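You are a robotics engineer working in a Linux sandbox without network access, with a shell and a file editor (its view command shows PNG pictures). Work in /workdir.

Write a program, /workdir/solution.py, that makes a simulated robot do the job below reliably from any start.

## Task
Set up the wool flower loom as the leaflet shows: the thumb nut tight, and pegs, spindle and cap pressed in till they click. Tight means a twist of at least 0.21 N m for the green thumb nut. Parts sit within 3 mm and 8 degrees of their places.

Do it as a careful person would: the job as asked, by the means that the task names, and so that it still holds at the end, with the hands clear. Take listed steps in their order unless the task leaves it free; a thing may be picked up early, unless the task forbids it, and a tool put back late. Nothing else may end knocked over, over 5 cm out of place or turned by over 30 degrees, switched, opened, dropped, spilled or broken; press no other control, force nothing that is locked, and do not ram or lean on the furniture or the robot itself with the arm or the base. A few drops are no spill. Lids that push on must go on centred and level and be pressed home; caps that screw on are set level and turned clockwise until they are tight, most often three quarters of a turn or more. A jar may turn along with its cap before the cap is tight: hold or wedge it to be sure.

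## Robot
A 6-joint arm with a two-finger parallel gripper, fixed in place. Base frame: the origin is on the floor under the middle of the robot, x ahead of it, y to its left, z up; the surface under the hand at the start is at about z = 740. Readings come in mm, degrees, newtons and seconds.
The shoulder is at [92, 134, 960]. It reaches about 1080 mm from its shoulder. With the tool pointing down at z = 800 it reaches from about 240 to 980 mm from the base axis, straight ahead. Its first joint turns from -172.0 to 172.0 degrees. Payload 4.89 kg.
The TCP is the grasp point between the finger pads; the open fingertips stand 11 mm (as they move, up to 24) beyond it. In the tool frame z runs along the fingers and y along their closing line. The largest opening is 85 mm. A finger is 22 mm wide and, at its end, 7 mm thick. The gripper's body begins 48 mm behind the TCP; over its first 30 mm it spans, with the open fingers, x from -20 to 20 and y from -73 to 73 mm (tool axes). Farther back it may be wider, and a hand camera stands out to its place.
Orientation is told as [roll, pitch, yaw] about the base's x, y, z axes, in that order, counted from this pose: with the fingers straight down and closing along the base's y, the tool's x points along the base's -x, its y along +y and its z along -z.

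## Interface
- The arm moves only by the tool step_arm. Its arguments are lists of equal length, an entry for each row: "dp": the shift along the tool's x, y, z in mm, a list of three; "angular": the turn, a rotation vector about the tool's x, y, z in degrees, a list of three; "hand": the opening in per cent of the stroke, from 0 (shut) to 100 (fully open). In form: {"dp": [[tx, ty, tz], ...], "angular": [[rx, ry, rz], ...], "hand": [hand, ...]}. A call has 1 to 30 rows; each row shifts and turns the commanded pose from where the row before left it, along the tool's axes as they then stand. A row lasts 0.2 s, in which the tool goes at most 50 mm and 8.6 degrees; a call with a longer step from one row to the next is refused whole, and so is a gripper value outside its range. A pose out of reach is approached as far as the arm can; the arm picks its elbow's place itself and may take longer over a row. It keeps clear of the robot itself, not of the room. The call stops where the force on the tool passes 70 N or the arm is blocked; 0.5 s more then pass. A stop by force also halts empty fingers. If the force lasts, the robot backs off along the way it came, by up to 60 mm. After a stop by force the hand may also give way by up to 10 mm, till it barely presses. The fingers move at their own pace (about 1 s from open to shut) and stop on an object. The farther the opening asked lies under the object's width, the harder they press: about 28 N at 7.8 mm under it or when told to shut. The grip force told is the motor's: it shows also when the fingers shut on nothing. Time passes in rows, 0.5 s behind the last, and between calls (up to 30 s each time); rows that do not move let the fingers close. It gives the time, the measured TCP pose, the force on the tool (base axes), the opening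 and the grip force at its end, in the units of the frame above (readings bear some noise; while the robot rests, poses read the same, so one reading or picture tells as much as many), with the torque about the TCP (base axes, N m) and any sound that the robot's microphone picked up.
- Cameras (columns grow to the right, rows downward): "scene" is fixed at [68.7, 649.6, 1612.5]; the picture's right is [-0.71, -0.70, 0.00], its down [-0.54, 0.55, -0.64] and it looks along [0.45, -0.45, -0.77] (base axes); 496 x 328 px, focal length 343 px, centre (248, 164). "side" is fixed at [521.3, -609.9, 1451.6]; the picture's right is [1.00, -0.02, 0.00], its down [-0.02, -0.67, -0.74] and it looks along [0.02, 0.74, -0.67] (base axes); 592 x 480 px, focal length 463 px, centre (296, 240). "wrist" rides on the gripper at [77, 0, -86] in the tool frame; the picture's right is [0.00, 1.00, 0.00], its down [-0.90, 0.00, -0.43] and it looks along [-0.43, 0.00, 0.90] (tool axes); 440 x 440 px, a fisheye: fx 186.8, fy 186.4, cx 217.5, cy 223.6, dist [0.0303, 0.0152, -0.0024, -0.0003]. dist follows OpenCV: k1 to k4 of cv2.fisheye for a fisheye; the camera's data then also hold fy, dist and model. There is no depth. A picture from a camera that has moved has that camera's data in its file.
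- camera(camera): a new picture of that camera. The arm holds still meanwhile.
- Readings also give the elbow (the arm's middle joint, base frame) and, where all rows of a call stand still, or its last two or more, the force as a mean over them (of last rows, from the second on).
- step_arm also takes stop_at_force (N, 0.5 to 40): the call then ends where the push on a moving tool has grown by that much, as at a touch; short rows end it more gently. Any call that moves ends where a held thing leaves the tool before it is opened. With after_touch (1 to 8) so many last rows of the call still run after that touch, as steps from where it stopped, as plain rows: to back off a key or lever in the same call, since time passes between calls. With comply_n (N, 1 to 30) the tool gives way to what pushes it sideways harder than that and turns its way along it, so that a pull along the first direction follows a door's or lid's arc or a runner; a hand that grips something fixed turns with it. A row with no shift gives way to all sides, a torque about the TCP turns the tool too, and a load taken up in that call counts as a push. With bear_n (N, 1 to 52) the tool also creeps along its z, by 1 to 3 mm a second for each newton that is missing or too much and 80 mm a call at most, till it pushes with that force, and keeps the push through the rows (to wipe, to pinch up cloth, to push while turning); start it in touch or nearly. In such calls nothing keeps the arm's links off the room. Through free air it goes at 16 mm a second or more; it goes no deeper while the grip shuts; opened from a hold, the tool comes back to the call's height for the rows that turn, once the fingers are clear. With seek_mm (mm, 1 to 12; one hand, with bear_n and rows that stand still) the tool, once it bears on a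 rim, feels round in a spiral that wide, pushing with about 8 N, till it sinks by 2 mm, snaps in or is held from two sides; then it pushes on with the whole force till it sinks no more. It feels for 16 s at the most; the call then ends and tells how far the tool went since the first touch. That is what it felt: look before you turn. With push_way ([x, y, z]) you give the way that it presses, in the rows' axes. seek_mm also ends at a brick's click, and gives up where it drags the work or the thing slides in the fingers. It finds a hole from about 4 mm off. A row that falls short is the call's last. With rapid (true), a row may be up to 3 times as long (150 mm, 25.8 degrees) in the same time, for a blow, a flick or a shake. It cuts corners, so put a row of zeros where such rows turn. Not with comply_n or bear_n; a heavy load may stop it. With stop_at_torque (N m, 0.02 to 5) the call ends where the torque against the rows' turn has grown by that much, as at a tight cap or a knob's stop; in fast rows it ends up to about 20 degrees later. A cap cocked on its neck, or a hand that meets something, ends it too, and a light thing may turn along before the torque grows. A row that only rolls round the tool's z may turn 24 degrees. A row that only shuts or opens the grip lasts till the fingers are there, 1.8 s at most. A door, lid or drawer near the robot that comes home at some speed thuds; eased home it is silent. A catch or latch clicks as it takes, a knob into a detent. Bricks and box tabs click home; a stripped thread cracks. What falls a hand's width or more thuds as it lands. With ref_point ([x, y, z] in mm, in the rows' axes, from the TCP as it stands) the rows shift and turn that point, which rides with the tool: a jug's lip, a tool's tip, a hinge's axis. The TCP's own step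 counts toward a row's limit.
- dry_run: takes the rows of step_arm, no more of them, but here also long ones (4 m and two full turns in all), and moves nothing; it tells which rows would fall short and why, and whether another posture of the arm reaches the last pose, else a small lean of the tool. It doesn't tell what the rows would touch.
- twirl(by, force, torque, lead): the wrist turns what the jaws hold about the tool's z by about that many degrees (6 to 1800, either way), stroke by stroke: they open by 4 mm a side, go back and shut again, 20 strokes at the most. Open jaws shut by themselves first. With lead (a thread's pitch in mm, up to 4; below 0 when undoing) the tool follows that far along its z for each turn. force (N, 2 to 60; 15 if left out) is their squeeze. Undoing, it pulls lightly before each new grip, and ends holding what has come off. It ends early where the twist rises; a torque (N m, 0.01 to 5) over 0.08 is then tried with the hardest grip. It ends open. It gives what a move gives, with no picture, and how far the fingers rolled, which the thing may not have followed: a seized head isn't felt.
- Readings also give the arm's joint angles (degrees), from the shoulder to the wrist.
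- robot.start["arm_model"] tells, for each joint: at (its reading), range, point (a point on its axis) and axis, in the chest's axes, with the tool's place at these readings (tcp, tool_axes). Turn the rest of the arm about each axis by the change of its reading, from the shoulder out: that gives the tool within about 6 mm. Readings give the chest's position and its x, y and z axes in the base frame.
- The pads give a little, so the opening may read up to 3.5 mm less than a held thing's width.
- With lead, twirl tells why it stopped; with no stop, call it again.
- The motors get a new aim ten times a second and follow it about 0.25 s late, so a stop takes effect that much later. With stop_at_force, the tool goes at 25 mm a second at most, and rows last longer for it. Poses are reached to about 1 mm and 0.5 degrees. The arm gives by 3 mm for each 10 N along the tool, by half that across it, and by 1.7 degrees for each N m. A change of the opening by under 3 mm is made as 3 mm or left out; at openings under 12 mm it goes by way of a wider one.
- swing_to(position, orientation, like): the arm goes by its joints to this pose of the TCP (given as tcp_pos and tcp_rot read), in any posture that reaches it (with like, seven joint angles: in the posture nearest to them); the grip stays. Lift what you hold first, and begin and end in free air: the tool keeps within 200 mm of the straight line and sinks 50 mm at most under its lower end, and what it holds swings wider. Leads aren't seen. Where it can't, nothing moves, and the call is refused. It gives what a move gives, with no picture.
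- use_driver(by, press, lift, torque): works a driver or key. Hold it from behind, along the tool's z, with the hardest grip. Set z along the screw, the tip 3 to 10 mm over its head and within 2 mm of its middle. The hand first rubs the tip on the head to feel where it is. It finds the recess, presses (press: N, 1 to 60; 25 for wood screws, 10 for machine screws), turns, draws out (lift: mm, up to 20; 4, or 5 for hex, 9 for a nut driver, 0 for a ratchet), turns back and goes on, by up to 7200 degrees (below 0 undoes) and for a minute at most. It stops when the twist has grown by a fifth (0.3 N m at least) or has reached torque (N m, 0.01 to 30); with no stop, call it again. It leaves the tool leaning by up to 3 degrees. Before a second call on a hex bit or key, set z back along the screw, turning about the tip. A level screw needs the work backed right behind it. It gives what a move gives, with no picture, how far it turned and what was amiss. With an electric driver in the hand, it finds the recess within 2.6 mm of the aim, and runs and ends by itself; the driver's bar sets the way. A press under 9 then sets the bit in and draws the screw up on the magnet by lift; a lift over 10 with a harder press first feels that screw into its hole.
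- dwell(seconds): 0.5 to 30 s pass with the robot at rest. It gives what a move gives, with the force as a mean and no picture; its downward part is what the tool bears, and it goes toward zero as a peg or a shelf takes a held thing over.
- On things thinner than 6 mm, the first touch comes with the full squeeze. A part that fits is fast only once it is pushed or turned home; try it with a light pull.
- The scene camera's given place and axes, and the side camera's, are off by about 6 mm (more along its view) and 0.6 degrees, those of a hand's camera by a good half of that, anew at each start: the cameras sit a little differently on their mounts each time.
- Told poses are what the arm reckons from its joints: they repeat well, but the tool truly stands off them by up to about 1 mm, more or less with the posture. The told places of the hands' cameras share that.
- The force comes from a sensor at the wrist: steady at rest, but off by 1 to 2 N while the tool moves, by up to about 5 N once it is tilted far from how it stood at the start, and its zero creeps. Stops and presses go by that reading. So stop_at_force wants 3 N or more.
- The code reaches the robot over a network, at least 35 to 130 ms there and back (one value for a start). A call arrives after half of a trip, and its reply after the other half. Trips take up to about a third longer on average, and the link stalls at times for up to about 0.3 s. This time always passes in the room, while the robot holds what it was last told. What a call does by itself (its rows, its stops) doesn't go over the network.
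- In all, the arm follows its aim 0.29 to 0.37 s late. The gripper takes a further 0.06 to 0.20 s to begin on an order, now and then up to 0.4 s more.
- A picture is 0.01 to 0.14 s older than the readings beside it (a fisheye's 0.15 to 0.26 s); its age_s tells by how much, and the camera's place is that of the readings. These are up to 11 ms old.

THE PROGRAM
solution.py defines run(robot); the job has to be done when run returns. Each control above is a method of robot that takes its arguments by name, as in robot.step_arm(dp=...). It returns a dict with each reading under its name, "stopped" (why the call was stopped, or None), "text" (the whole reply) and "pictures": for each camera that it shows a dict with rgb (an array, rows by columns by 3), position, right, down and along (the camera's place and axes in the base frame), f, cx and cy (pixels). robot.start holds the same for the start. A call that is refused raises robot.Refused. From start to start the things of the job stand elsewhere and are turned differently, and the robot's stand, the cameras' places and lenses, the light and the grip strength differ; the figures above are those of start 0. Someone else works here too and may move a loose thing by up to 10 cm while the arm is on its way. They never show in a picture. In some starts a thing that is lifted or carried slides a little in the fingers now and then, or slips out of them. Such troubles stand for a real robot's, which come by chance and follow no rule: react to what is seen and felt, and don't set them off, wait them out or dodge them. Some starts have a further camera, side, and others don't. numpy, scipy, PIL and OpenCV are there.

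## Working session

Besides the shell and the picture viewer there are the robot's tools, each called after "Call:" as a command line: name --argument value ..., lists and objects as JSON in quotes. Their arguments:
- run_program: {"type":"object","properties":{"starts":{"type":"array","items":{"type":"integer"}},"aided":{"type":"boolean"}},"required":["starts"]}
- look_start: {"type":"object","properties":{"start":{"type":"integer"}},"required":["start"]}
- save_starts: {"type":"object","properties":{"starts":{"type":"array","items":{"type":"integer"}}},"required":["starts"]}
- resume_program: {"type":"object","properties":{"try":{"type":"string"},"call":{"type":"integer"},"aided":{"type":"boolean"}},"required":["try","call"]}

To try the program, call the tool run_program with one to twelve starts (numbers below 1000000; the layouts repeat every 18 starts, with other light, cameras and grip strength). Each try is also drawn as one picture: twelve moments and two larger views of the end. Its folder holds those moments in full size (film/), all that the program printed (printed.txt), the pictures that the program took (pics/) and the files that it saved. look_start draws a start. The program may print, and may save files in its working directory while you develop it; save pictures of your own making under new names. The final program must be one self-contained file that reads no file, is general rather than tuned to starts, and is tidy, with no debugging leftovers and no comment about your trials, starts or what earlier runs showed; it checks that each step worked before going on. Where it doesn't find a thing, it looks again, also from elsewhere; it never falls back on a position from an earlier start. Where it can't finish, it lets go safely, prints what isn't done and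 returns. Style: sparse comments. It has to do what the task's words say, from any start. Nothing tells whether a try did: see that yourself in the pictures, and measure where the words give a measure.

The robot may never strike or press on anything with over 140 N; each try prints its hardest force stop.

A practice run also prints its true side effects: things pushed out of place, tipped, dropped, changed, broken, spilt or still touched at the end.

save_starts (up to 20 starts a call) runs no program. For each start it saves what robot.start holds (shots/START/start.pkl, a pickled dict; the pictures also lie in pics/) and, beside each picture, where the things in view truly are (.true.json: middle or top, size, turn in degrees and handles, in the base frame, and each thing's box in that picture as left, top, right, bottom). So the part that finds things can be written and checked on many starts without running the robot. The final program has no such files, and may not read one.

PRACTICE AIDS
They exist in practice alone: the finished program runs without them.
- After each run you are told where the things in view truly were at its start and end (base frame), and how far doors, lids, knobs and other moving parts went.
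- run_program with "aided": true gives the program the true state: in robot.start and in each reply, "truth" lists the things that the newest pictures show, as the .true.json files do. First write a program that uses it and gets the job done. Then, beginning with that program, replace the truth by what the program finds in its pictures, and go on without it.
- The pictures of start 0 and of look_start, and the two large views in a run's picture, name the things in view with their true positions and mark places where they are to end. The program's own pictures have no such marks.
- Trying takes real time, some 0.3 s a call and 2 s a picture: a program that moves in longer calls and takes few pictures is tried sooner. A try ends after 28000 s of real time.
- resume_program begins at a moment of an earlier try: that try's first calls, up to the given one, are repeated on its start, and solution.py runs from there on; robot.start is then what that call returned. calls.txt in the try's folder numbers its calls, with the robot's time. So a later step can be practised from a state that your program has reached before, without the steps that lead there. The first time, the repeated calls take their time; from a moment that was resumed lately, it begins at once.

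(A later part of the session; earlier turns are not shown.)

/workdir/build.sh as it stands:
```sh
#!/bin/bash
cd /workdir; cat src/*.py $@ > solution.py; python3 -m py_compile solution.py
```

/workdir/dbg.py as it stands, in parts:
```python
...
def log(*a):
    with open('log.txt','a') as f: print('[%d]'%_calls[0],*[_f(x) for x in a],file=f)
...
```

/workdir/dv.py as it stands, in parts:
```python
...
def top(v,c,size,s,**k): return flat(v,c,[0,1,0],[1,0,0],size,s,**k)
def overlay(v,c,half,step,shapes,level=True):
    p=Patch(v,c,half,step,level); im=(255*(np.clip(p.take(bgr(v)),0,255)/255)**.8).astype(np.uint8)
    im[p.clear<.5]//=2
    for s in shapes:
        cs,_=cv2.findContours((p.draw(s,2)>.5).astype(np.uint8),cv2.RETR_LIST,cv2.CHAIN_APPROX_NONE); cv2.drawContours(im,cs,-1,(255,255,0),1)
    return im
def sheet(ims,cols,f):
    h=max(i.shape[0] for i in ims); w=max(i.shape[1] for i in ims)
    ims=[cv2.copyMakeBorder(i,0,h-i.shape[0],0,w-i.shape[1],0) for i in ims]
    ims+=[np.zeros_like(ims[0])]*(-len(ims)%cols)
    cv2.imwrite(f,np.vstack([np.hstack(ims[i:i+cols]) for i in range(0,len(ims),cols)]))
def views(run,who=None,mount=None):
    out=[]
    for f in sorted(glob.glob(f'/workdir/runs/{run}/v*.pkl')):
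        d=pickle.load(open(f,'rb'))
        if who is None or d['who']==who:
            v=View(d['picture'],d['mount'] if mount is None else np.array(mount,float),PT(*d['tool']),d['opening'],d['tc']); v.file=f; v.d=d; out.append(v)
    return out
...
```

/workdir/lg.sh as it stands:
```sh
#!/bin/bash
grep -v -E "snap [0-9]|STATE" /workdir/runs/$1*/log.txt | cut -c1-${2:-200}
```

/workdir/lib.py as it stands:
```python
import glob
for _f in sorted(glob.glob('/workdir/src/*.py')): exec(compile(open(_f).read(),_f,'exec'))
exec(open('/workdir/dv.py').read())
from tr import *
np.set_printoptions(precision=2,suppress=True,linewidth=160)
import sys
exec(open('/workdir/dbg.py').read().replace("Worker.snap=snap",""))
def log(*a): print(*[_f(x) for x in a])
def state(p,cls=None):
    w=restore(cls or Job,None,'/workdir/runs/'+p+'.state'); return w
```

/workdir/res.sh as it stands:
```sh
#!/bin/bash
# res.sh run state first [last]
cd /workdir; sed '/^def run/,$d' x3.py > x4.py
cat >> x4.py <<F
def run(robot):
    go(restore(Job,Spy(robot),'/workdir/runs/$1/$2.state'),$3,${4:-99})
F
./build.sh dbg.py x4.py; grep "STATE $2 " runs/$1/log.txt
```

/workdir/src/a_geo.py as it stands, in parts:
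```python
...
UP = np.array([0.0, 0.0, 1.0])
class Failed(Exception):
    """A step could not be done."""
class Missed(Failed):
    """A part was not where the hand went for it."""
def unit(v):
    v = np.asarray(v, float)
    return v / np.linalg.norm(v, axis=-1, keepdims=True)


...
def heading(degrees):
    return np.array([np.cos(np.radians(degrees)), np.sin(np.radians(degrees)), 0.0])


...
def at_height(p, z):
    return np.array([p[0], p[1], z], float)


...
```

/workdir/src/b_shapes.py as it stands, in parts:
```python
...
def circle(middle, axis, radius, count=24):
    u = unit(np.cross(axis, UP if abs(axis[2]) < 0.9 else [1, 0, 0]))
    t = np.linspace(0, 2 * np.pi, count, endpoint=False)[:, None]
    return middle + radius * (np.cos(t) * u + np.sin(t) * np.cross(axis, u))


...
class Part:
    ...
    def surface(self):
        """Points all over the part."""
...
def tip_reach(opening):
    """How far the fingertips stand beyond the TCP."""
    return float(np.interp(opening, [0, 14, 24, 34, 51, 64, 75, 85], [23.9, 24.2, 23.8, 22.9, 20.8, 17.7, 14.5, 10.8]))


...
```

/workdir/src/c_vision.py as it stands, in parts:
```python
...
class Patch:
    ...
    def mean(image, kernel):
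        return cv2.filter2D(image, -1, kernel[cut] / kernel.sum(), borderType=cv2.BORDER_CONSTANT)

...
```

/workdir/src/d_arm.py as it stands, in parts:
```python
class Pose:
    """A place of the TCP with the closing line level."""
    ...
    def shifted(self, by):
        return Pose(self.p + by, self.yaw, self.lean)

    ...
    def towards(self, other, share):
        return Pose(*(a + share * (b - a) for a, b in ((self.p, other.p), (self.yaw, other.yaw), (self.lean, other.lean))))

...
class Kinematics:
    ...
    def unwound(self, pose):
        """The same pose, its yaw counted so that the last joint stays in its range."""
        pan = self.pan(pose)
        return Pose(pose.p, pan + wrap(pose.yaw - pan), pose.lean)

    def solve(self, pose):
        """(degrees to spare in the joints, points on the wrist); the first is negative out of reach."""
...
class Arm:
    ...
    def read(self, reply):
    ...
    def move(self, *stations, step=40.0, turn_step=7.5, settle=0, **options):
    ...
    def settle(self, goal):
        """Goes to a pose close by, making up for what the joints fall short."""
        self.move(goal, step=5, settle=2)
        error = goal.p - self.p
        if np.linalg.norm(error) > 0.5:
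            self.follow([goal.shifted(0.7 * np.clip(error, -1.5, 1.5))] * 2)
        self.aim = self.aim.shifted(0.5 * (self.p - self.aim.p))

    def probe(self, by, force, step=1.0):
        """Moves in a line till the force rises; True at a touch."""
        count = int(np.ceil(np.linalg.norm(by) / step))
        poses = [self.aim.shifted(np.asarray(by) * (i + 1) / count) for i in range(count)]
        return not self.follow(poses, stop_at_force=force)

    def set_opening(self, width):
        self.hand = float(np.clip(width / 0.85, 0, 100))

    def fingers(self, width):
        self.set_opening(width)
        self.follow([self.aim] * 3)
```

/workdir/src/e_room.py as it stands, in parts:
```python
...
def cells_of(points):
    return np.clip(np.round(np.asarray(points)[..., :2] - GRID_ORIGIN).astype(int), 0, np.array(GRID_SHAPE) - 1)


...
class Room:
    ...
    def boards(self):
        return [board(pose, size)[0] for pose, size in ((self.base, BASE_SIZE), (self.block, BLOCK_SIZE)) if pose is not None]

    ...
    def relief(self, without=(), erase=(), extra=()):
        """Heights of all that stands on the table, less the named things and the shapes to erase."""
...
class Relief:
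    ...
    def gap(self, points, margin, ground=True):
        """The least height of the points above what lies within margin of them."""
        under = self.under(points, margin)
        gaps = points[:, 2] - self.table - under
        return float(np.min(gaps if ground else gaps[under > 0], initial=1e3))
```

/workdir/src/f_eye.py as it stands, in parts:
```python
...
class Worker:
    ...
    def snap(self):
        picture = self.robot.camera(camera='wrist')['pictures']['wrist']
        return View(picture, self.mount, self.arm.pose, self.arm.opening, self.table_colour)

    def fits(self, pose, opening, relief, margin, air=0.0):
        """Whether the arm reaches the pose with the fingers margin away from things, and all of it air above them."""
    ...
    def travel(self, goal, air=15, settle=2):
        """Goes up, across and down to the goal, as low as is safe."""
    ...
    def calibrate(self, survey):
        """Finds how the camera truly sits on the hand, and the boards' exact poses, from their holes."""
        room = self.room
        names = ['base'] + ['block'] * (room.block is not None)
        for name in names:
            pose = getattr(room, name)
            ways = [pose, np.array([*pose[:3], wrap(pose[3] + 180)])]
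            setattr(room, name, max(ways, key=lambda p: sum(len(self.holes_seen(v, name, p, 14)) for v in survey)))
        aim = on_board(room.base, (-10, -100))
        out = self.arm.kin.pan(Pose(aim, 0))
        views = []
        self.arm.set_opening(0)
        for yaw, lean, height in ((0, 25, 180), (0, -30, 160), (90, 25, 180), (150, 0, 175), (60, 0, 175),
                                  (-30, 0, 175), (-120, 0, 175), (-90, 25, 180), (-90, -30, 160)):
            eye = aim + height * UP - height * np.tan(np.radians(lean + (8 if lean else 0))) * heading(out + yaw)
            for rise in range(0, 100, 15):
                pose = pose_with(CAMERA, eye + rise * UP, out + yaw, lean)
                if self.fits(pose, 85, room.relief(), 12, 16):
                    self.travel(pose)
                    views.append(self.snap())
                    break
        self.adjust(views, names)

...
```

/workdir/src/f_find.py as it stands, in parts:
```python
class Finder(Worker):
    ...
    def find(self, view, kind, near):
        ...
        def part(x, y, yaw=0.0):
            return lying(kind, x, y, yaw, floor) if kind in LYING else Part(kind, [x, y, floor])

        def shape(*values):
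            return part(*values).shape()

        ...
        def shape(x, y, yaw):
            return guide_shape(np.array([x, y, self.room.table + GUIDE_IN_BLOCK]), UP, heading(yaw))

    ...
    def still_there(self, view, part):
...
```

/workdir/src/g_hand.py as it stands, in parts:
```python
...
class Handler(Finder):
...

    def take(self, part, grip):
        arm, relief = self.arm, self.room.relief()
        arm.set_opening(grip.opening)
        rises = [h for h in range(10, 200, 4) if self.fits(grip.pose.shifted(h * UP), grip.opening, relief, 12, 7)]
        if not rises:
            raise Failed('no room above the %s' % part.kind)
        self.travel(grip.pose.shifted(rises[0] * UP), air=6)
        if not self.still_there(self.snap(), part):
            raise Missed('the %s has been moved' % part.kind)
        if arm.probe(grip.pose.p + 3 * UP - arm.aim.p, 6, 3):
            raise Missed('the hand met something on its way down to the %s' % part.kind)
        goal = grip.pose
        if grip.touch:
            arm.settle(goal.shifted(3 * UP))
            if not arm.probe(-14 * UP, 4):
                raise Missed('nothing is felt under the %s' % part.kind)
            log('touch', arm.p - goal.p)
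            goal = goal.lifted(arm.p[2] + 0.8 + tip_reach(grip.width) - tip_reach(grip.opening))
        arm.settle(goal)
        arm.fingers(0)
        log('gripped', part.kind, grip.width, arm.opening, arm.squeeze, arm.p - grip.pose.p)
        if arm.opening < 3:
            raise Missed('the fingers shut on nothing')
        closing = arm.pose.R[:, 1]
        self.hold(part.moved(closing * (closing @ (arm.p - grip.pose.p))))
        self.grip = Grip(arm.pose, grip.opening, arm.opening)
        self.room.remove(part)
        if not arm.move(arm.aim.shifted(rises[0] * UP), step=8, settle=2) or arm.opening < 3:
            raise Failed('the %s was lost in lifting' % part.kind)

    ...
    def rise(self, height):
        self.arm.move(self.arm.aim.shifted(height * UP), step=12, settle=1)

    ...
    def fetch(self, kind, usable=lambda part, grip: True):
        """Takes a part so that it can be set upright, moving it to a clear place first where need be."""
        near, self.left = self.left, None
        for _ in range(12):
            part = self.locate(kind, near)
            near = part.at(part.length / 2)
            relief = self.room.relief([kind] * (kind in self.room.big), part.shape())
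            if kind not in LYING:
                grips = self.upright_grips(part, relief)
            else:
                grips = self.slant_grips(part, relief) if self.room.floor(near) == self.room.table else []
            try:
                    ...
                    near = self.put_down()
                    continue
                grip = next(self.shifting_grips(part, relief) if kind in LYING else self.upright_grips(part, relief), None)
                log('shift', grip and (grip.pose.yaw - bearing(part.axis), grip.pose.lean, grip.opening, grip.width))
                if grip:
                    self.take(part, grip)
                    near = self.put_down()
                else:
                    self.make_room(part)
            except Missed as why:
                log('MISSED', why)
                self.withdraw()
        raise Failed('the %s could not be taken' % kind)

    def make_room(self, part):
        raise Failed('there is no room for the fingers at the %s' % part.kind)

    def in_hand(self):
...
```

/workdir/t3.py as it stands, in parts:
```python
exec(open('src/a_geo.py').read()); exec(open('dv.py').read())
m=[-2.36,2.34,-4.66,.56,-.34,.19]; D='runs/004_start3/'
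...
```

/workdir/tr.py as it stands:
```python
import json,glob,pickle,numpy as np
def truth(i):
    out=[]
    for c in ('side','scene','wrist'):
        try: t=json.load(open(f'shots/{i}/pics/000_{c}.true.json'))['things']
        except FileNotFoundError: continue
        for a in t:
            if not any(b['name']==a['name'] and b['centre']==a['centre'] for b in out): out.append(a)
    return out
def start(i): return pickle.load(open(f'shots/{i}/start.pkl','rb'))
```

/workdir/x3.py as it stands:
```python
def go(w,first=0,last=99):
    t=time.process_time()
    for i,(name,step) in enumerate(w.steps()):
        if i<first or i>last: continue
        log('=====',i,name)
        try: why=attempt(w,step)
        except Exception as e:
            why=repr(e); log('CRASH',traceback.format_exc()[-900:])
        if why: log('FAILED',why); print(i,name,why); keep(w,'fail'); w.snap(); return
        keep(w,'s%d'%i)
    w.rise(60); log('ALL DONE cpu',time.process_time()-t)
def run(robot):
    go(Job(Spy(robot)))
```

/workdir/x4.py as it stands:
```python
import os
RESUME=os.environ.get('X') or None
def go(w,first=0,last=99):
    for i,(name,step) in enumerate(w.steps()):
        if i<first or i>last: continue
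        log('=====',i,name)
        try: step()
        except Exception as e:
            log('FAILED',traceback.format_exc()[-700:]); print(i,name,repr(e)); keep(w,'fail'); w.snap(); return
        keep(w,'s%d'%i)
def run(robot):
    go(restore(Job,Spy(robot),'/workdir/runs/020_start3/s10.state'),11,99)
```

Call:
run_program --starts '[0,1,2,4]'

```text
start 0: the program ran to its end; ended at 349 s after 110 calls; force stops 0; side effects: none; picture: runs/022_start0/film.png
truly, at the start (base frame, mm): white petal disc middle [456.0, 354.0, 755.0], turned 20.0 degrees; orange wool bobbin middle [471.0, 615.0, 770.0], turned 29.0 degrees; blue yarn guide middle [637.0, -110.0, 782.0], turned -90.0 degrees; green thumb nut middle [655.0, 496.0, 748.0], turned -70.0 degrees; orange loom peg middle [465.0, 19.0, 747.0], turned 75.0 degrees; orange loom peg middle [506.0, 92.0, 747.0], turned -101.0 degrees; orange loom peg middle [637.0, -232.0, 747.0], turned -141.0 degrees; orange loom peg middle [524.0, 38.0, 747.0], turned -132.0 degrees; yellow loom peg middle [712.0, 110.0, 747.0], turned 47.0 degrees; yellow loom peg middle [558.0, 38.0, 747.0], turned -130.0 degrees; yellow loom peg middle [688.0, -160.0, 747.0], turned -36.0 degrees; yellow loom peg middle [560.0, -265.0, 747.0], turned -167.0 degrees; wooden spindle middle [524.0, -204.0, 750.0], turned -121.0 degrees; red spindle cap middle [715.0, 4.0, 750.0], turned -5.0 degrees; peg block middle [595.0, -68.0, 750.0], turned -90.0 degrees
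truly, at the end (base frame, mm): white petal disc middle [605.0, 255.0, 777.0], turned -90.0 degrees; orange wool bobbin middle [471.0, 615.0, 770.0], turned 29.0 degrees; blue yarn guide middle [637.0, -110.0, 782.0], turned -90.0 degrees; green thumb nut middle [605.0, 255.0, 800.0], turned -108.0 degrees; orange loom peg middle [465.0, 19.0, 747.0], turned 75.0 degrees; orange loom peg middle [506.0, 92.0, 747.0], turned -101.0 degrees; orange loom peg middle [637.0, -232.0, 747.0], turned -141.0 degrees; orange loom peg middle [524.0, 38.0, 747.0], turned -132.0 degrees; yellow loom peg middle [712.0, 110.0, 747.0], turned 47.0 degrees; yellow loom peg middle [558.0, 38.0, 747.0], turned -130.0 degrees; yellow loom peg middle [688.0, -160.0, 747.0], turned -36.0 degrees; yellow loom peg middle [560.0, -265.0, 747.0], turned -167.0 degrees; wooden spindle middle [524.0, -204.0, 750.0], turned -121.0 degrees; red spindle cap middle [715.0, 4.0, 750.0], turned -5.0 degrees; peg block middle [595.0, -68.0, 750.0], turned -90.0 degrees; leaflet middle [915.0, 312.0, 873.0], turned -78.0 degrees
3 a yellow peg there is no room for the fingers at the yellow

start 1: the program ran to its end; ended at 1198 s after 528 calls; force stops 0; side effects: none; picture: runs/022_start1/film.png
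truly, at the start (base frame, mm): white petal disc middle [423.0, 600.0, 755.0], turned -15.0 degrees; orange wool bobbin middle [620.0, 825.0, 770.0], turned -70.0 degrees; blue yarn guide middle [622.0, 25.0, 782.0], turned -93.0 degrees; green thumb nut middle [801.0, 700.0, 748.0], turned -24.0 degrees; orange loom peg middle [600.0, -69.0, 747.0], turned 128.0 degrees; orange loom peg middle [747.0, 159.0, 747.0], turned 161.0 degrees; orange loom peg middle [752.0, 369.0, 747.0], turned 171.0 degrees; orange loom peg middle [745.0, 204.0, 747.0], turned -29.0 degrees; yellow loom peg middle [497.0, -17.0, 747.0], turned -53.0 degrees; yellow loom peg middle [530.0, 170.0, 747.0], turned 70.0 degrees; yellow loom peg middle [550.0, 315.0, 747.0], turned -130.0 degrees; yellow loom peg middle [535.0, 207.0, 747.0], turned -61.0 degrees; wooden spindle middle [589.0, -169.0, 750.0], turned -98.0 degrees; red spindle cap middle [775.0, 37.0, 750.0], turned -3.0 degrees; peg block middle [582.0, 69.0, 750.0], turned -93.0 degrees
truly, at the end (base frame, mm): white petal disc middle [655.0, 405.0, 777.0], turned -90.0 degrees; orange wool bobbin middle [680.0, 246.0, 797.0], turned -102.0 degrees; blue yarn guide middle [610.0, 295.0, 782.0], turned -90.0 degrees; green thumb nut middle [655.0, 405.0, 800.0], turned -56.0 degrees; orange loom peg middle [655.0, 347.0, 793.0], turned -67.0 degrees; orange loom peg middle [655.0, 463.0, 793.0], turned 117.0 degrees; orange loom peg middle [713.0, 405.0, 793.0], turned -73.0 degrees; orange loom peg middle [598.0, 405.0, 793.0], turned 166.0 degrees; yellow loom peg middle [622.0, 372.0, 785.0], turned -52.0 degrees; yellow loom peg middle [622.0, 438.0, 785.0], turned 106.0 degrees; yellow loom peg middle [689.0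, 372.0, 785.0], turned -52.0 degrees; yellow loom peg middle [688.0, 439.0, 786.0], turned 143.0 degrees; wooden spindle middle [680.0, 245.0, 794.0], turned 61.0 degrees; red spindle cap middle [680.0, 245.0, 839.0], turned -7.0 degrees; peg block middle [582.0, 69.0, 750.0], turned -93.0 degrees; leaflet middle [960.0, 394.0, 873.0], turned -93.0 degrees

start 2: the program ran to its end; ended at 1281 s after 528 calls; force stops 0; side effects: none; picture: runs/022_start2/film.png
truly, at the start (base frame, mm): white petal disc middle [641.0, 531.0, 755.0], turned -150.0 degrees; orange wool bobbin middle [821.0, 504.0, 770.0], turned -94.0 degrees; blue yarn guide middle [737.0, -10.0, 782.0], turned -90.0 degrees; green thumb nut middle [528.0, 399.0, 748.0], turned 163.0 degrees; orange loom peg middle [879.0, -22.0, 747.0], turned -47.0 degrees; orange loom peg middle [575.0, 270.0, 747.0], turned -153.0 degrees; orange loom peg middle [624.0, 134.0, 747.0], turned -125.0 degrees; orange loom peg middle [581.0, -98.0, 747.0], turned -127.0 degrees; yellow loom peg middle [774.0, 30.0, 747.0], turned -17.0 degrees; yellow loom peg middle [581.0, 181.0, 747.0], turned -152.0 degrees; yellow loom peg middle [559.0, 121.0, 747.0], turned -151.0 degrees; yellow loom peg middle [783.0, 69.0, 747.0], turned 99.0 degrees; wooden spindle middle [845.0, -56.0, 750.0], turned -45.0 degrees; red spindle cap middle [809.0, -135.0, 750.0], turned 42.0 degrees; peg block middle [695.0, 32.0, 750.0], turned -90.0 degrees
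truly, at the end (base frame, mm): white petal disc middle [705.0, 355.0, 777.0], turned -90.0 degrees; orange wool bobbin middle [730.0, 196.0, 797.0], turned -110.0 degrees; blue yarn guide middle [660.0, 245.0, 782.0], turned -90.0 degrees; green thumb nut middle [705.0, 355.0, 800.0], turned 127.0 degrees; orange loom peg middle [763.0, 356.0, 793.0], turned -61.0 degrees; orange loom peg middle [705.0, 413.0, 793.0], turned 115.0 degrees; orange loom peg middle [705.0, 297.0, 793.0], turned -77.0 degrees; orange loom peg middle [647.0, 355.0, 793.0], turned 149.0 degrees; yellow loom peg middle [738.0, 389.0, 785.0], turned 124.0 degrees; yellow loom peg middle [672.0, 389.0, 785.0], turned 103.0 degrees; yellow loom peg middle [672.0, 322.0, 785.0], turned -60.0 degrees; yellow loom peg middle [738.0, 322.0, 785.0], turned -58.0 degrees; wooden spindle middle [730.0, 195.0, 794.0], turned 78.0 degrees; red spindle cap middle [730.0, 195.0, 839.0], turned 66.0 degrees; peg block middle [695.0, 32.0, 750.0], turned -90.0 degrees; leaflet middle [1026.0, 269.0, 873.0], turned -107.0 degrees

start 4: the program ran to its end; ended at 742 s after 289 calls; force stops 0; side effects: none; picture: runs/022_start4/film.png
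truly, at the start (base frame, mm): white petal disc middle [614.0, 579.0, 755.0], turned 3.0 degrees; orange wool bobbin middle [840.0, 542.0, 770.0], turned -59.0 degrees; blue yarn guide middle [737.0, -10.0, 782.0], turned -90.0 degrees; green thumb nut middle [845.0, 459.0, 748.0], turned -49.0 degrees; orange loom peg middle [641.0, 143.0, 747.0], turned 180.0 degrees; orange loom peg middle [580.0, 132.0, 747.0], turned -148.0 degrees; orange loom peg middle [620.0, -111.0, 747.0], turned 139.0 degrees; orange loom peg middle [801.0, 223.0, 747.0], turned 9.0 degrees; yellow loom peg middle [784.0, -97.0, 747.0], turned 140.0 degrees; yellow loom peg middle [585.0, 46.0, 747.0], turned 179.0 degrees; yellow loom peg middle [581.0, 327.0, 747.0], turned 69.0 degrees; yellow loom peg middle [810.0, 57.0, 747.0], turned -103.0 degrees; wooden spindle middle [557.0, 222.0, 750.0], turned -101.0 degrees; red spindle cap middle [701.0, -226.0, 750.0], turned -38.0 degrees
truly, at the end (base frame, mm): white petal disc middle [705.0, 355.0, 777.0], turned -90.0 degrees; orange wool bobbin middle [840.0, 542.0, 770.0], turned -59.0 degrees; blue yarn guide middle [737.0, -10.0, 782.0], turned -90.0 degrees; green thumb nut middle [705.0, 355.0, 800.0], turned -10.0 degrees; orange loom peg middle [641.0, 143.0, 747.0], turned 180.0 degrees; orange loom peg middle [580.0, 132.0, 747.0], turned -148.0 degrees; orange loom peg middle [620.0, -111.0, 747.0], turned 139.0 degrees; orange loom peg middle [705.0, 297.0, 793.0], turned -79.0 degrees; yellow loom peg middle [738.0, 388.0, 785.0], turned 118.0 degrees; yellow loom peg middle [671.0, 321.0, 785.0], turned -105.0 degrees; yellow loom peg middle [738.0, 321.0, 785.0], turned -58.0 degrees; yellow loom peg middle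 [672.0, 388.0, 785.0], turned 111.0 degrees; wooden spindle middle [557.0, 222.0, 750.0], turned -101.0 degrees; red spindle cap middle [701.0, -226.0, 750.0], turned -38.0 degrees; peg block middle [695.0, 32.0, 750.0], turned -90.0 degrees; leaflet middle [1019.0, 229.0, 873.0], turned -78.0 degrees
8 an orange peg there is no room for the fingers at the orange
```

```bash
cd /workdir; for r in 0 4; do echo == $r; ./lg.sh 022_start$r 150 | grep -E "twirl|FAULT|MISSED|fetch|shift|not found|base h|bolt" | head -40; done; cat > sm.sh <<'E'
#!/bin/bash
# sm.sh run : anomalies
for d in /workdir/runs/$1*; do echo "== $(basename $d) $(grep -m1 gripped $d/log.txt | cut -d' ' -f6)N"; grep -E "FAULT|MISSED|CRASH|FAILED|not found|seek|caught (False|0)|ALL DONE|room" $d/log.txt | cut -c1-${2:-140}; done
E
chmod +x sm.sh; ./sm.sh 022_start[12]
```

```text
== 0
[30] base height -0.3
[32] bolt [603.73, 255.59, 805.7] [604.05, 255.67, 805.7]
[34] fetch ('disc', [455.56, 354.3, 739.7], [0.0, 0.0, 1.0], 42.8) (37.87, 0.0, 50)
[54] fetch ('nut', [654.65, 496.02, 739.7], [0.0, 0.0, 1.0], 0.0) (37.15, 0.0, 46)
[74] twirl 720.0 None 
[77] twirl 720.0 None 
[80] twirl 720.0 None 
[83] twirl 15.0 the twist at the wrist rose to the torque asked for 
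[91] fetch ('yellow', [541.31, 50.11, 744.77], [0.83, -0.552, 0.083], 56.4) None
[91] shift None
[91] FAULT there is no room for the fingers at the yellow
[95] fetch ('yellow', [541.44, 49.93, 744.77], [0.825, -0.559, 0.083], 55.9) None
[95] shift None
[95] FAULT there is no room for the fingers at the yellow
[99] fetch ('yellow', [541.12, 49.73, 744.77], [0.835, -0.544, 0.083], 56.9) None
[99] shift None
[99] FAULT there is no room for the fingers at the yellow
[103] fetch ('yellow', [541.19, 49.49, 744.77], [0.828, -0.555, 0.083], 56.2) None
[103] shift None
[103] FAULT there is no room for the fingers at the yellow
[107] fetch ('yellow', [541.27, 49.63, 744.77], [0.827, -0.556, 0.083], 56.1) None
[107] shift None
[107] FAULT there is no room for the fingers at the yellow
== 4
[30] base height -0.8
[32] bolt [704.07, 355.64, 805.2] [704.6, 355.81, 805.2]
[34] fetch ('disc', [613.81, 579.74, 739.2], [0.0, 0.0, 1.0], 25.6) (43.36, 0.0, 50)
[54] fetch ('nut', [844.59, 459.68, 739.2], [0.0, 0.0, 1.0], 0.0) (-31.44, 8.0, 46)
[72] twirl 720.0 None 
[74] twirl 720.0 None 
[76] twirl 720.0 None 
[79] twirl 7.0 the twist at the wrist rose to the torque asked for 
[86] fetch ('yellow', [566.29, 340.89, 744.27], [0.731, -0.677, 0.083], 47.2) (137.2, 35.24, 25)
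[116] fetch ('yellow', [790.98, -76.71, 744.27], [-0.295, -0.952, 0.083], -17.2) (72.77, 35.24, 25)
[146] fetch ('yellow', [790.35, 53.98, 744.27], [0.979, 0.187, 0.083], 100.8) None
[146] shift (0.0, 0.0, 28.0, 16.0)
[162] fetch ('yellow', [807.1, 75.13, 744.27], [0.652, -0.754, 0.083], 40.8) (130.85, 35.24, 25)
[193] fetch ('yellow', [577.62, 27.21, 744.27], [0.384, 0.92, 0.083], 157.4) (-112.64, 35.24, 25)
[223] fetch ('orange', [803.05, 252.17, 744.64], [-0.076, -0.996, 0.05], -4.4) None
[223] shift (90.0, 0.0, 69.3, 57.3)
[239] fetch ('orange', [841.94, 148.29, 744.64], [-0.072, -0.996, 0.05], -4.1) (85.89, 37.14, 25)
[270] fetch ('orange', [612.99, 143.16, 744.64], [0.999, 0.006, 0.05], 90.4) None
[270] shift None
[270] FAULT there is no room for the fingers at the orange
[274] fetch ('orange', [613.45, 142.64, 744.64], [0.999, 0.014, 0.05], 90.8) None
[274] shift None
[274] FAULT there is no room for the fingers at the orange
[278] fetch ('orange', [613.01, 142.68, 744.64], [0.999, 0.014, 0.05], 90.8) None
[278] shift None
[278] FAULT there is no room for the fingers at the orange
[282] fetch ('orange', [613.28, 142.88, 744.64], [0.999, 0.015, 0.05], 90.9) None
[282] shift None
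[282] FAULT there is no room for the fingers at the orange
[286] fetch ('orange', [613.01, 142.76, 744.64], [0.999, 0.018, 0.05], 91.0) None
[286] shift None
[286] FAULT there is no room for the fingers at the orange
== 022_start1 24.2N
[528] ALL DONE cpu 25.0
== 022_start2 36.3N
[528] ALL DONE cpu 24.46
```

```bash
cd /workdir && ./lg.sh 022_start1 150 | grep -E "twirl|gripped nut"; ./lg.sh 022_start0 | grep -m1 gripped; cat > t1.py <<'E'
from lib import *
ims=[]
for r,c in (('022_start0',(558,38)),('022_start4',(641,143))):
    w=state(r+'/fail'); v=views(r,'look')[-1]
    im=overlay(v,np.array([*c,747.]),75,0.35,w.room.boards() and [[b] for b in w.room.boards()])
    ims.append(im)
    h=w.room.relief().grown[0]; i,j=cells_of(np.array(c))
    ims.append(cv2.resize(cv2.applyColorMap((h[i-75:i+76,j-75:j+76]*8).clip(0,255).astype(np.uint8),cv2.COLORMAP_JET),im.shape[:2],interpolation=0))
sheet(ims,2,'v/a.png')
E
python3 t1.py
```

```text
[60] gripped nut 30 30.7 25.0 [0.86, 0.03, -0.25]
[74] twirl 720.0 None 
[77] twirl 720.0 None 
[80] twirl 720.0 None 
[82] twirl 9.0 the twist at the wrist rose to the torque asked for 
[40] gripped disc 34 34.1 28.2 [-0.36, -0.5, -0.5]
```

View /workdir/v/a.png

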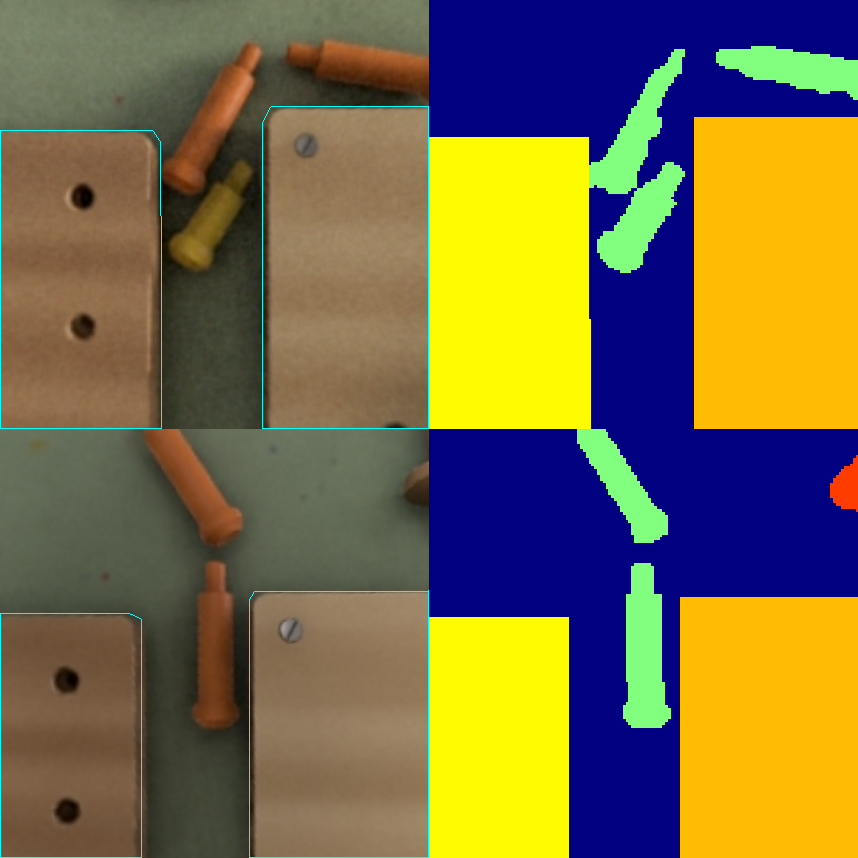

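```bash
cd /workdir && python3 - <<'E'
def sub(f,a,b,n=1):
    s=open(f).read(); assert s.count(a)>=1,(f,a); open(f,'w').write(s.replace(a,b,n))
sub('src/g_hand.py','''    def make_room(self, part):
        raise Failed('there is no room for the fingers at the %s' % part.kind)
''','''    def sweeps(self, part):
        """(cost, first pose, last pose) for pushing a part into the open with the shut fingers."""
        room, points = self.room, part.surface()
        middle, floor = points.mean(0), points[:, 2].min()
        everything, others = room.relief(), room.relief(erase=part.shape())
        solid = room.relief(erase=[circle(middle, UP, 400)])
        core = middle + 0.7 * (points[::10] - middle)
        sides = [pose[3] + a for pose in (room.base, room.block) if pose is not None for a in range(0, 360, 90)]
        for yaw in sides + list(range(15, 360, 30)):
            way, across = heading(yaw), heading(yaw + 90)
            for length in range(0, 280, 10):
                free = solid.gap(core + length * way, 0) > 0
                if not free or length >= 30 and solid.gap(core + length * way, 32) > 0:
                    break
            end = middle + length * way
            if not free or not 420 < np.hypot(*end[:2]) < 920 or not room.top[tuple(cells_of(end + 50 * way))]:
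                continue
            crowd = sum(others.gap(core + k * way, 6) < 0 for k in range(0, length + 30, 10))
            rear = at_height(middle, floor + 2 + tip_reach(0)) - (np.max((middle - points) @ way) + 13) * way
            for back, side, half in product(range(5, 90, 5), (0, 3, -3, 6, -6, 9, -9), (90, -90)):
                first = self.arm.kin.unwound(Pose(rear - back * way + side * across, yaw + half))
                last = first.shifted((back + length) * way)
                if self.fits(first, 0, everything, 3) and self.arm.kin.solve(first.shifted(60 * UP))[0] > 0 \\
                        and all(self.fits(first.towards(last, s), 0, solid, 3) for s in np.linspace(1, 0, 12)):
                    yield back + length + 8 * crowd, first, last
                    break

    def make_room(self, part, choice):
        """Pushes a hemmed-in part into the open; returns about where it is then."""
        arm, sweeps = self.arm, sorted(self.sweeps(part), key=lambda sweep: sweep[0])
        if not sweeps:
            raise Failed('there is no room for the fingers at the %s' % part.kind)
        _, first, last = sweeps[choice % len(sweeps)]
        log('sweep room', first, last, len(sweeps))
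        arm.set_opening(0)
        self.descend(part, first, 0)
        arm.settle(first)
        arm.probe(last.p - first.p, 6, 4)
        log('swept room', arm.p - last.p, arm.force)
        way = unit(last.p - first.p)
        arm.move(arm.aim.shifted(-3 * way), step=3)
        self.rise(35)
        return arm.p + (13 + part.length / 2) * way
''')
sub('src/g_hand.py','''    def take(self, part, grip):
        arm, relief = self.arm, self.room.relief()
        arm.set_opening(grip.opening)
        rises = [h for h in range(10, 200, 4) if self.fits(grip.pose.shifted(h * UP), grip.opening, relief, 12, 7)]
        if not rises:
            raise Failed('no room above the %s' % part.kind)
        self.travel(grip.pose.shifted(rises[0] * UP), air=6)
        if not self.still_there(self.snap(), part):
            raise Missed('the %s has been moved' % part.kind)
        if arm.probe(grip.pose.p + 3 * UP - arm.aim.p, 6, 3):
            raise Missed('the hand met something on its way down to the %s' % part.kind)
        goal = grip.pose
''','''    def descend(self, part, pose, opening):
        """Goes down beside a part till just above the pose; returns from what height."""
        arm, relief = self.arm, self.room.relief()
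        height = next((h for h in range(10, 200, 4) if self.fits(pose.shifted(h * UP), opening, relief, 12, 7)), None)
        if height is None:
            raise Failed('no room above the %s' % part.kind)
        arm.set_opening(opening)
        self.travel(pose.shifted(height * UP), air=6)
        if not self.still_there(self.snap(), part):
            raise Missed('the %s has been moved' % part.kind)
        if arm.probe(pose.p + 3 * UP - arm.aim.p, 6, 3):
            raise Missed('the hand met something on its way down to the %s' % part.kind)
        return height

    def take(self, part, grip):
        arm, goal = self.arm, grip.pose
        height = self.descend(part, goal, grip.opening)
''')
sub('src/g_hand.py','shifted(rises[0] * UP), step=8','shifted(height * UP), step=8')
sub('src/g_hand.py','''        arm.set_opening(0)
        self.descend''','''        self.descend''')
sub('src/g_hand.py','''                    self.make_room(part)
''','''                    near = self.make_room(part, max(0, next(pushes) - 1))
''')
sub('src/g_hand.py','''        near, self.left = self.left, None
''','''        near, self.left, pushes = self.left, None, count()
''')
sub('src/a_geo.py','partial\n','partial\nfrom itertools import count, product\n')
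E
grep -n "count" src/*.py | grep -v "^src/a_geo" | cut -c1-140 | head -30
cat > t1.py <<'E'
from lib import *
import time
for r,c,k in (('022_start0',(558,38),'yellow'),('022_start4',(641,143),'orange')):
    w=state(r+'/fail'); v=views(r,'look')[-1]
    p=w.find(v,k,np.array([*c,740.])); t=time.time()
    for s in w.sweeps(p): log(*s)
    print(time.time()-t)
E
python3 t1.py
```

```text
src/b_shapes.py:33:def circle(middle, axis, radius, count=24):
src/b_shapes.py:35:    t = np.linspace(0, 2 * np.pi, count, endpoint=False)[:, None]
src/c_vision.py:1:# Colours as (log R/G, log G/B), counted from the colour of the table.
src/c_vision.py:86:        count = np.round(np.broadcast_to(half, 2) / step).astype(int)
src/c_vision.py:87:        self.origin = middle - step * count @ self.axes
src/c_vision.py:88:        self.shape = tuple(2 * count + 1)
src/d_arm.py:49:        """The same pose, its yaw counted so that the last joint stays in its range."""
src/d_arm.py:122:            count = int(np.ceil(size)) + (1 if size > 2 else 0)
src/d_arm.py:123:            shares = np.arange(1, count + 1) / max(count, 1)
src/d_arm.py:125:                shares = (np.arange(1, count + 1) - 0.5) / (count - 1)
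src/d_arm.py:146:        count = int(np.ceil(np.linalg.norm(by) / step))
src/d_arm.py:147:        poses = [self.aim.shifted(np.asarray(by) * (i + 1) / count) for i in range(count)]
src/e_room.py:118:        count, _, stats, middles = cv2.connectedComponentsWithStats((self.labels == LABEL[kind]).astype(np.uint8))
src/e_room.py:119:        order = sorted(range(1, count), key=lambda i: -stats[i, cv2.CC_STAT_AREA])
src/f_eye.py:41:            count = int(max(np.linalg.norm(b.p - a.p) / 15, abs(b.yaw - a.yaw) / 6, abs(b.lean - a.lean) / 6)) + 1
src/f_eye.py:42:            for i in range(count + 1):
src/f_eye.py:43:                pose = a.towards(b, i / count)
src/g_hand.py:169:        near, self.left, pushes = self.left, None, count()
found yellow 0.67 [558.21, 38.2, 326.06] 0.93 739.7
268 ([446.87, 41.22, 765.6], 90.1, 0.0) ([706.87, 41.49, 765.6], 90.1, 0.0)
191 ([595.94, 38.38, 765.6], -89.9, 0.0) ([500.94, 38.28, 765.6], -89.9, 0.0)
191 ([595.92, 38.5, 765.6], -89.8, 0.0) ([500.92, 38.09, 765.6], -89.8, 0.0)
0.29331421852111816
found orange 0.67 [641.47, 143.29, 0.98] 0.86 739.2
250 ([549.88, 140.18, 765.09], 90.1, 0.0) ([799.88, 140.46, 765.09], 90.1, 0.0)
147 ([688.19, 140.33, 765.09], -89.9, 0.0) ([613.19, 140.25, 765.09], -89.9, 0.0)
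250 ([549.88, 140.25, 765.09], 90.0, 0.0) ([799.88, 140.35, 765.09], 90.0, 0.0)
147 ([688.19, 140.3, 765.09], -90.0, 0.0) ([613.19, 140.27, 765.09], -90.0, 0.0)
0.21254420280456543
```

```bash
cd /workdir && python3 - <<'E'
def sub(f,a,b,n=1):
    s=open(f).read(); assert s.count(a)>=1,(f,a); open(f,'w').write(s.replace(a,b,n))
sub('src/a_geo.py','import count, product','import product')
sub('src/g_hand.py','None, count()','None, 0')
sub('src/g_hand.py','''                    near = self.make_room(part, max(0, next(pushes) - 1))
''','''                    pushes += 1
                    near = self.make_room(part, pushes // 3)
''')
E
./res.sh 022_start0 s2 3
```

```text
[89] STATE s2 call 89
```

Call:
resume_program --try "022_start0" --call 89

```text
start 0: the program ran to its end; ended at 1151 s after 418 calls; force stops 0; side effects: none; picture: runs/023_start0/film.png
truly, at the start (base frame, mm): white petal disc middle [456.0, 354.0, 755.0], turned 20.0 degrees; orange wool bobbin middle [471.0, 615.0, 770.0], turned 29.0 degrees; blue yarn guide middle [637.0, -110.0, 782.0], turned -90.0 degrees; green thumb nut middle [655.0, 496.0, 748.0], turned -70.0 degrees; orange loom peg middle [465.0, 19.0, 747.0], turned 75.0 degrees; orange loom peg middle [506.0, 92.0, 747.0], turned -101.0 degrees; orange loom peg middle [637.0, -232.0, 747.0], turned -141.0 degrees; orange loom peg middle [524.0, 38.0, 747.0], turned -132.0 degrees; yellow loom peg middle [712.0, 110.0, 747.0], turned 47.0 degrees; yellow loom peg middle [558.0, 38.0, 747.0], turned -130.0 degrees; yellow loom peg middle [688.0, -160.0, 747.0], turned -36.0 degrees; yellow loom peg middle [560.0, -265.0, 747.0], turned -167.0 degrees; wooden spindle middle [524.0, -204.0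, 750.0], turned -121.0 degrees; red spindle cap middle [715.0, 4.0, 750.0], turned -5.0 degrees; peg block middle [595.0, -68.0, 750.0], turned -90.0 degrees
truly, at the end (base frame, mm): white petal disc middle [605.0, 255.0, 777.0], turned -90.0 degrees; orange wool bobbin middle [630.0, 95.0, 797.0], turned -16.0 degrees; blue yarn guide middle [560.0, 145.0, 782.0], turned -90.0 degrees; green thumb nut middle [605.0, 255.0, 800.0], turned -108.0 degrees; orange loom peg middle [663.0, 256.0, 793.0], turned -162.0 degrees; orange loom peg middle [605.0, 313.0, 793.0], turned 101.0 degrees; orange loom peg middle [547.0, 255.0, 793.0], turned 144.0 degrees; orange loom peg middle [605.0, 197.0, 793.0], turned -126.0 degrees; yellow loom peg middle [638.0, 289.0, 785.0], turned 33.0 degrees; yellow loom peg middle [638.0, 222.0, 785.0], turned 13.0 degrees; yellow loom peg middle [572.0, 222.0, 785.0], turned -101.0 degrees; yellow loom peg middle [572.0, 288.0, 785.0], turned 108.0 degrees; wooden spindle middle [630.0, 95.0, 794.0], turned 19.0 degrees; red spindle cap middle [630.0, 95.0, 839.0], turned 83.0 degrees; peg block middle [595.0, -68.0, 750.0], turned -90.0 degrees; leaflet middle [915.0, 312.0, 873.0], turned -78.0 degrees
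```

```bash
cd /workdir; ./sm.sh 023; ./lg.sh 023 150 | head -40
```

```text
== 023_start0 27.4N
[91] sweep room ([596.31, 38.79, 765.6], -89.9, 0.0) ([501.31, 38.69, 765.6], -89.9, 0.0) 4
[97] swept room [-0.91, -0.49, -0.5] [-1.1, 0.8, 0.2]
[507] ALL DONE cpu 14.91
[89] ===== 3 a yellow peg
[91] found yellow 0.72 [558.41, 38.62, 327.45] 0.94 739.7
[91] fetch ('yellow', [541.19, 49.61, 744.77], [0.84, -0.536, 0.083], 57.5) None
[91] shift None
[91] sweep room ([596.31, 38.79, 765.6], -89.9, 0.0) ([501.31, 38.69, 765.6], -89.9, 0.0) 4
[93] still yellow [0.5, -0.5] 0.56
[97] swept room [-0.91, -0.49, -0.5] [-1.1, 0.8, 0.2]
[101] found yellow 0.69 [470.41, 50.6, 315.16] 0.92 739.7
[101] fetch ('yellow', [455.93, 65.01, 744.77], [0.707, -0.703, 0.083], 45.2) None
[101] shift (90.0, 0.0, 46.48, 41.48)
[103] still yellow [0.0, 0.5] 0.65
[107] touch [-0.23, 0.4, -1.58]
[110] gripped yellow 41.48 41.6 27.4 [-0.03, 0.2, 0.52]
[118] found yellow 0.63 [461.02, 261.43, 316.16] 0.88 739.7
[118] fetch ('yellow', [446.29, 275.58, 744.77], [0.719, -0.69, 0.083], 46.2) (136.16, 35.24, 25)
[120] still yellow [-0.5, 1.0] 0.18
[124] touch [0.72, -0.79, -0.98]
[127] gripped yellow 12 11.7 27.5 [0.02, -0.09, -0.18]
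[129] in hand [0.0, 0.5] 0.39
[132] in hand [-1.0, 0.5] 0.34
[135] push 5 [-0.13, -0.3, 4.91] 
[136] push 10 [0.09, -0.04, 5.81] 
[137] caught True [0.63, 0.87, 1.1] [0.4, -0.7, 0.0]
[138] push 10 [-0.27, 0.01, 5.7] 
[143] rests [0.77, -0.23, 5.8]
[144] pressed [0.87, -0.73, 0.0] snap
[145] ===== 4 a yellow peg
[147] found yellow 0.71 [711.51, 110.64, 294.66] 0.94 739.7
[147] fetch ('yellow', [702.99, 129.21, 744.77], [0.416, -0.906, 0.083], 24.7) (114.66, 35.24, 18.0)
[149] still yellow [-0.5, 0.5] 0.05
[153] touch [0.27, -0.13, -0.78]
[155] gripped yellow 12 11.7 27.8 [0.47, 0.07, 0.02]
[157] in hand [0.0, 1.5] 0.37
[159] in hand [0.0, 1.5] 0.27
[162] push 5 [-0.07, 0.52, 4.98] 
[163] push 10 [-0.23, 0.66, 6.15] 
[164] caught True [-0.47, -0.15, 1.2] [0.5, -1.2, 0.1]
[165] push 10 [-0.16, 0.61, 5.78] 
[171] rests [0.42, -0.29, 5.7]
[172] pressed [1.22, 0.01, -0.1] snap
```

```bash
cd /workdir && ./build.sh dbg.py x3.py
```

```text
(no output)
```

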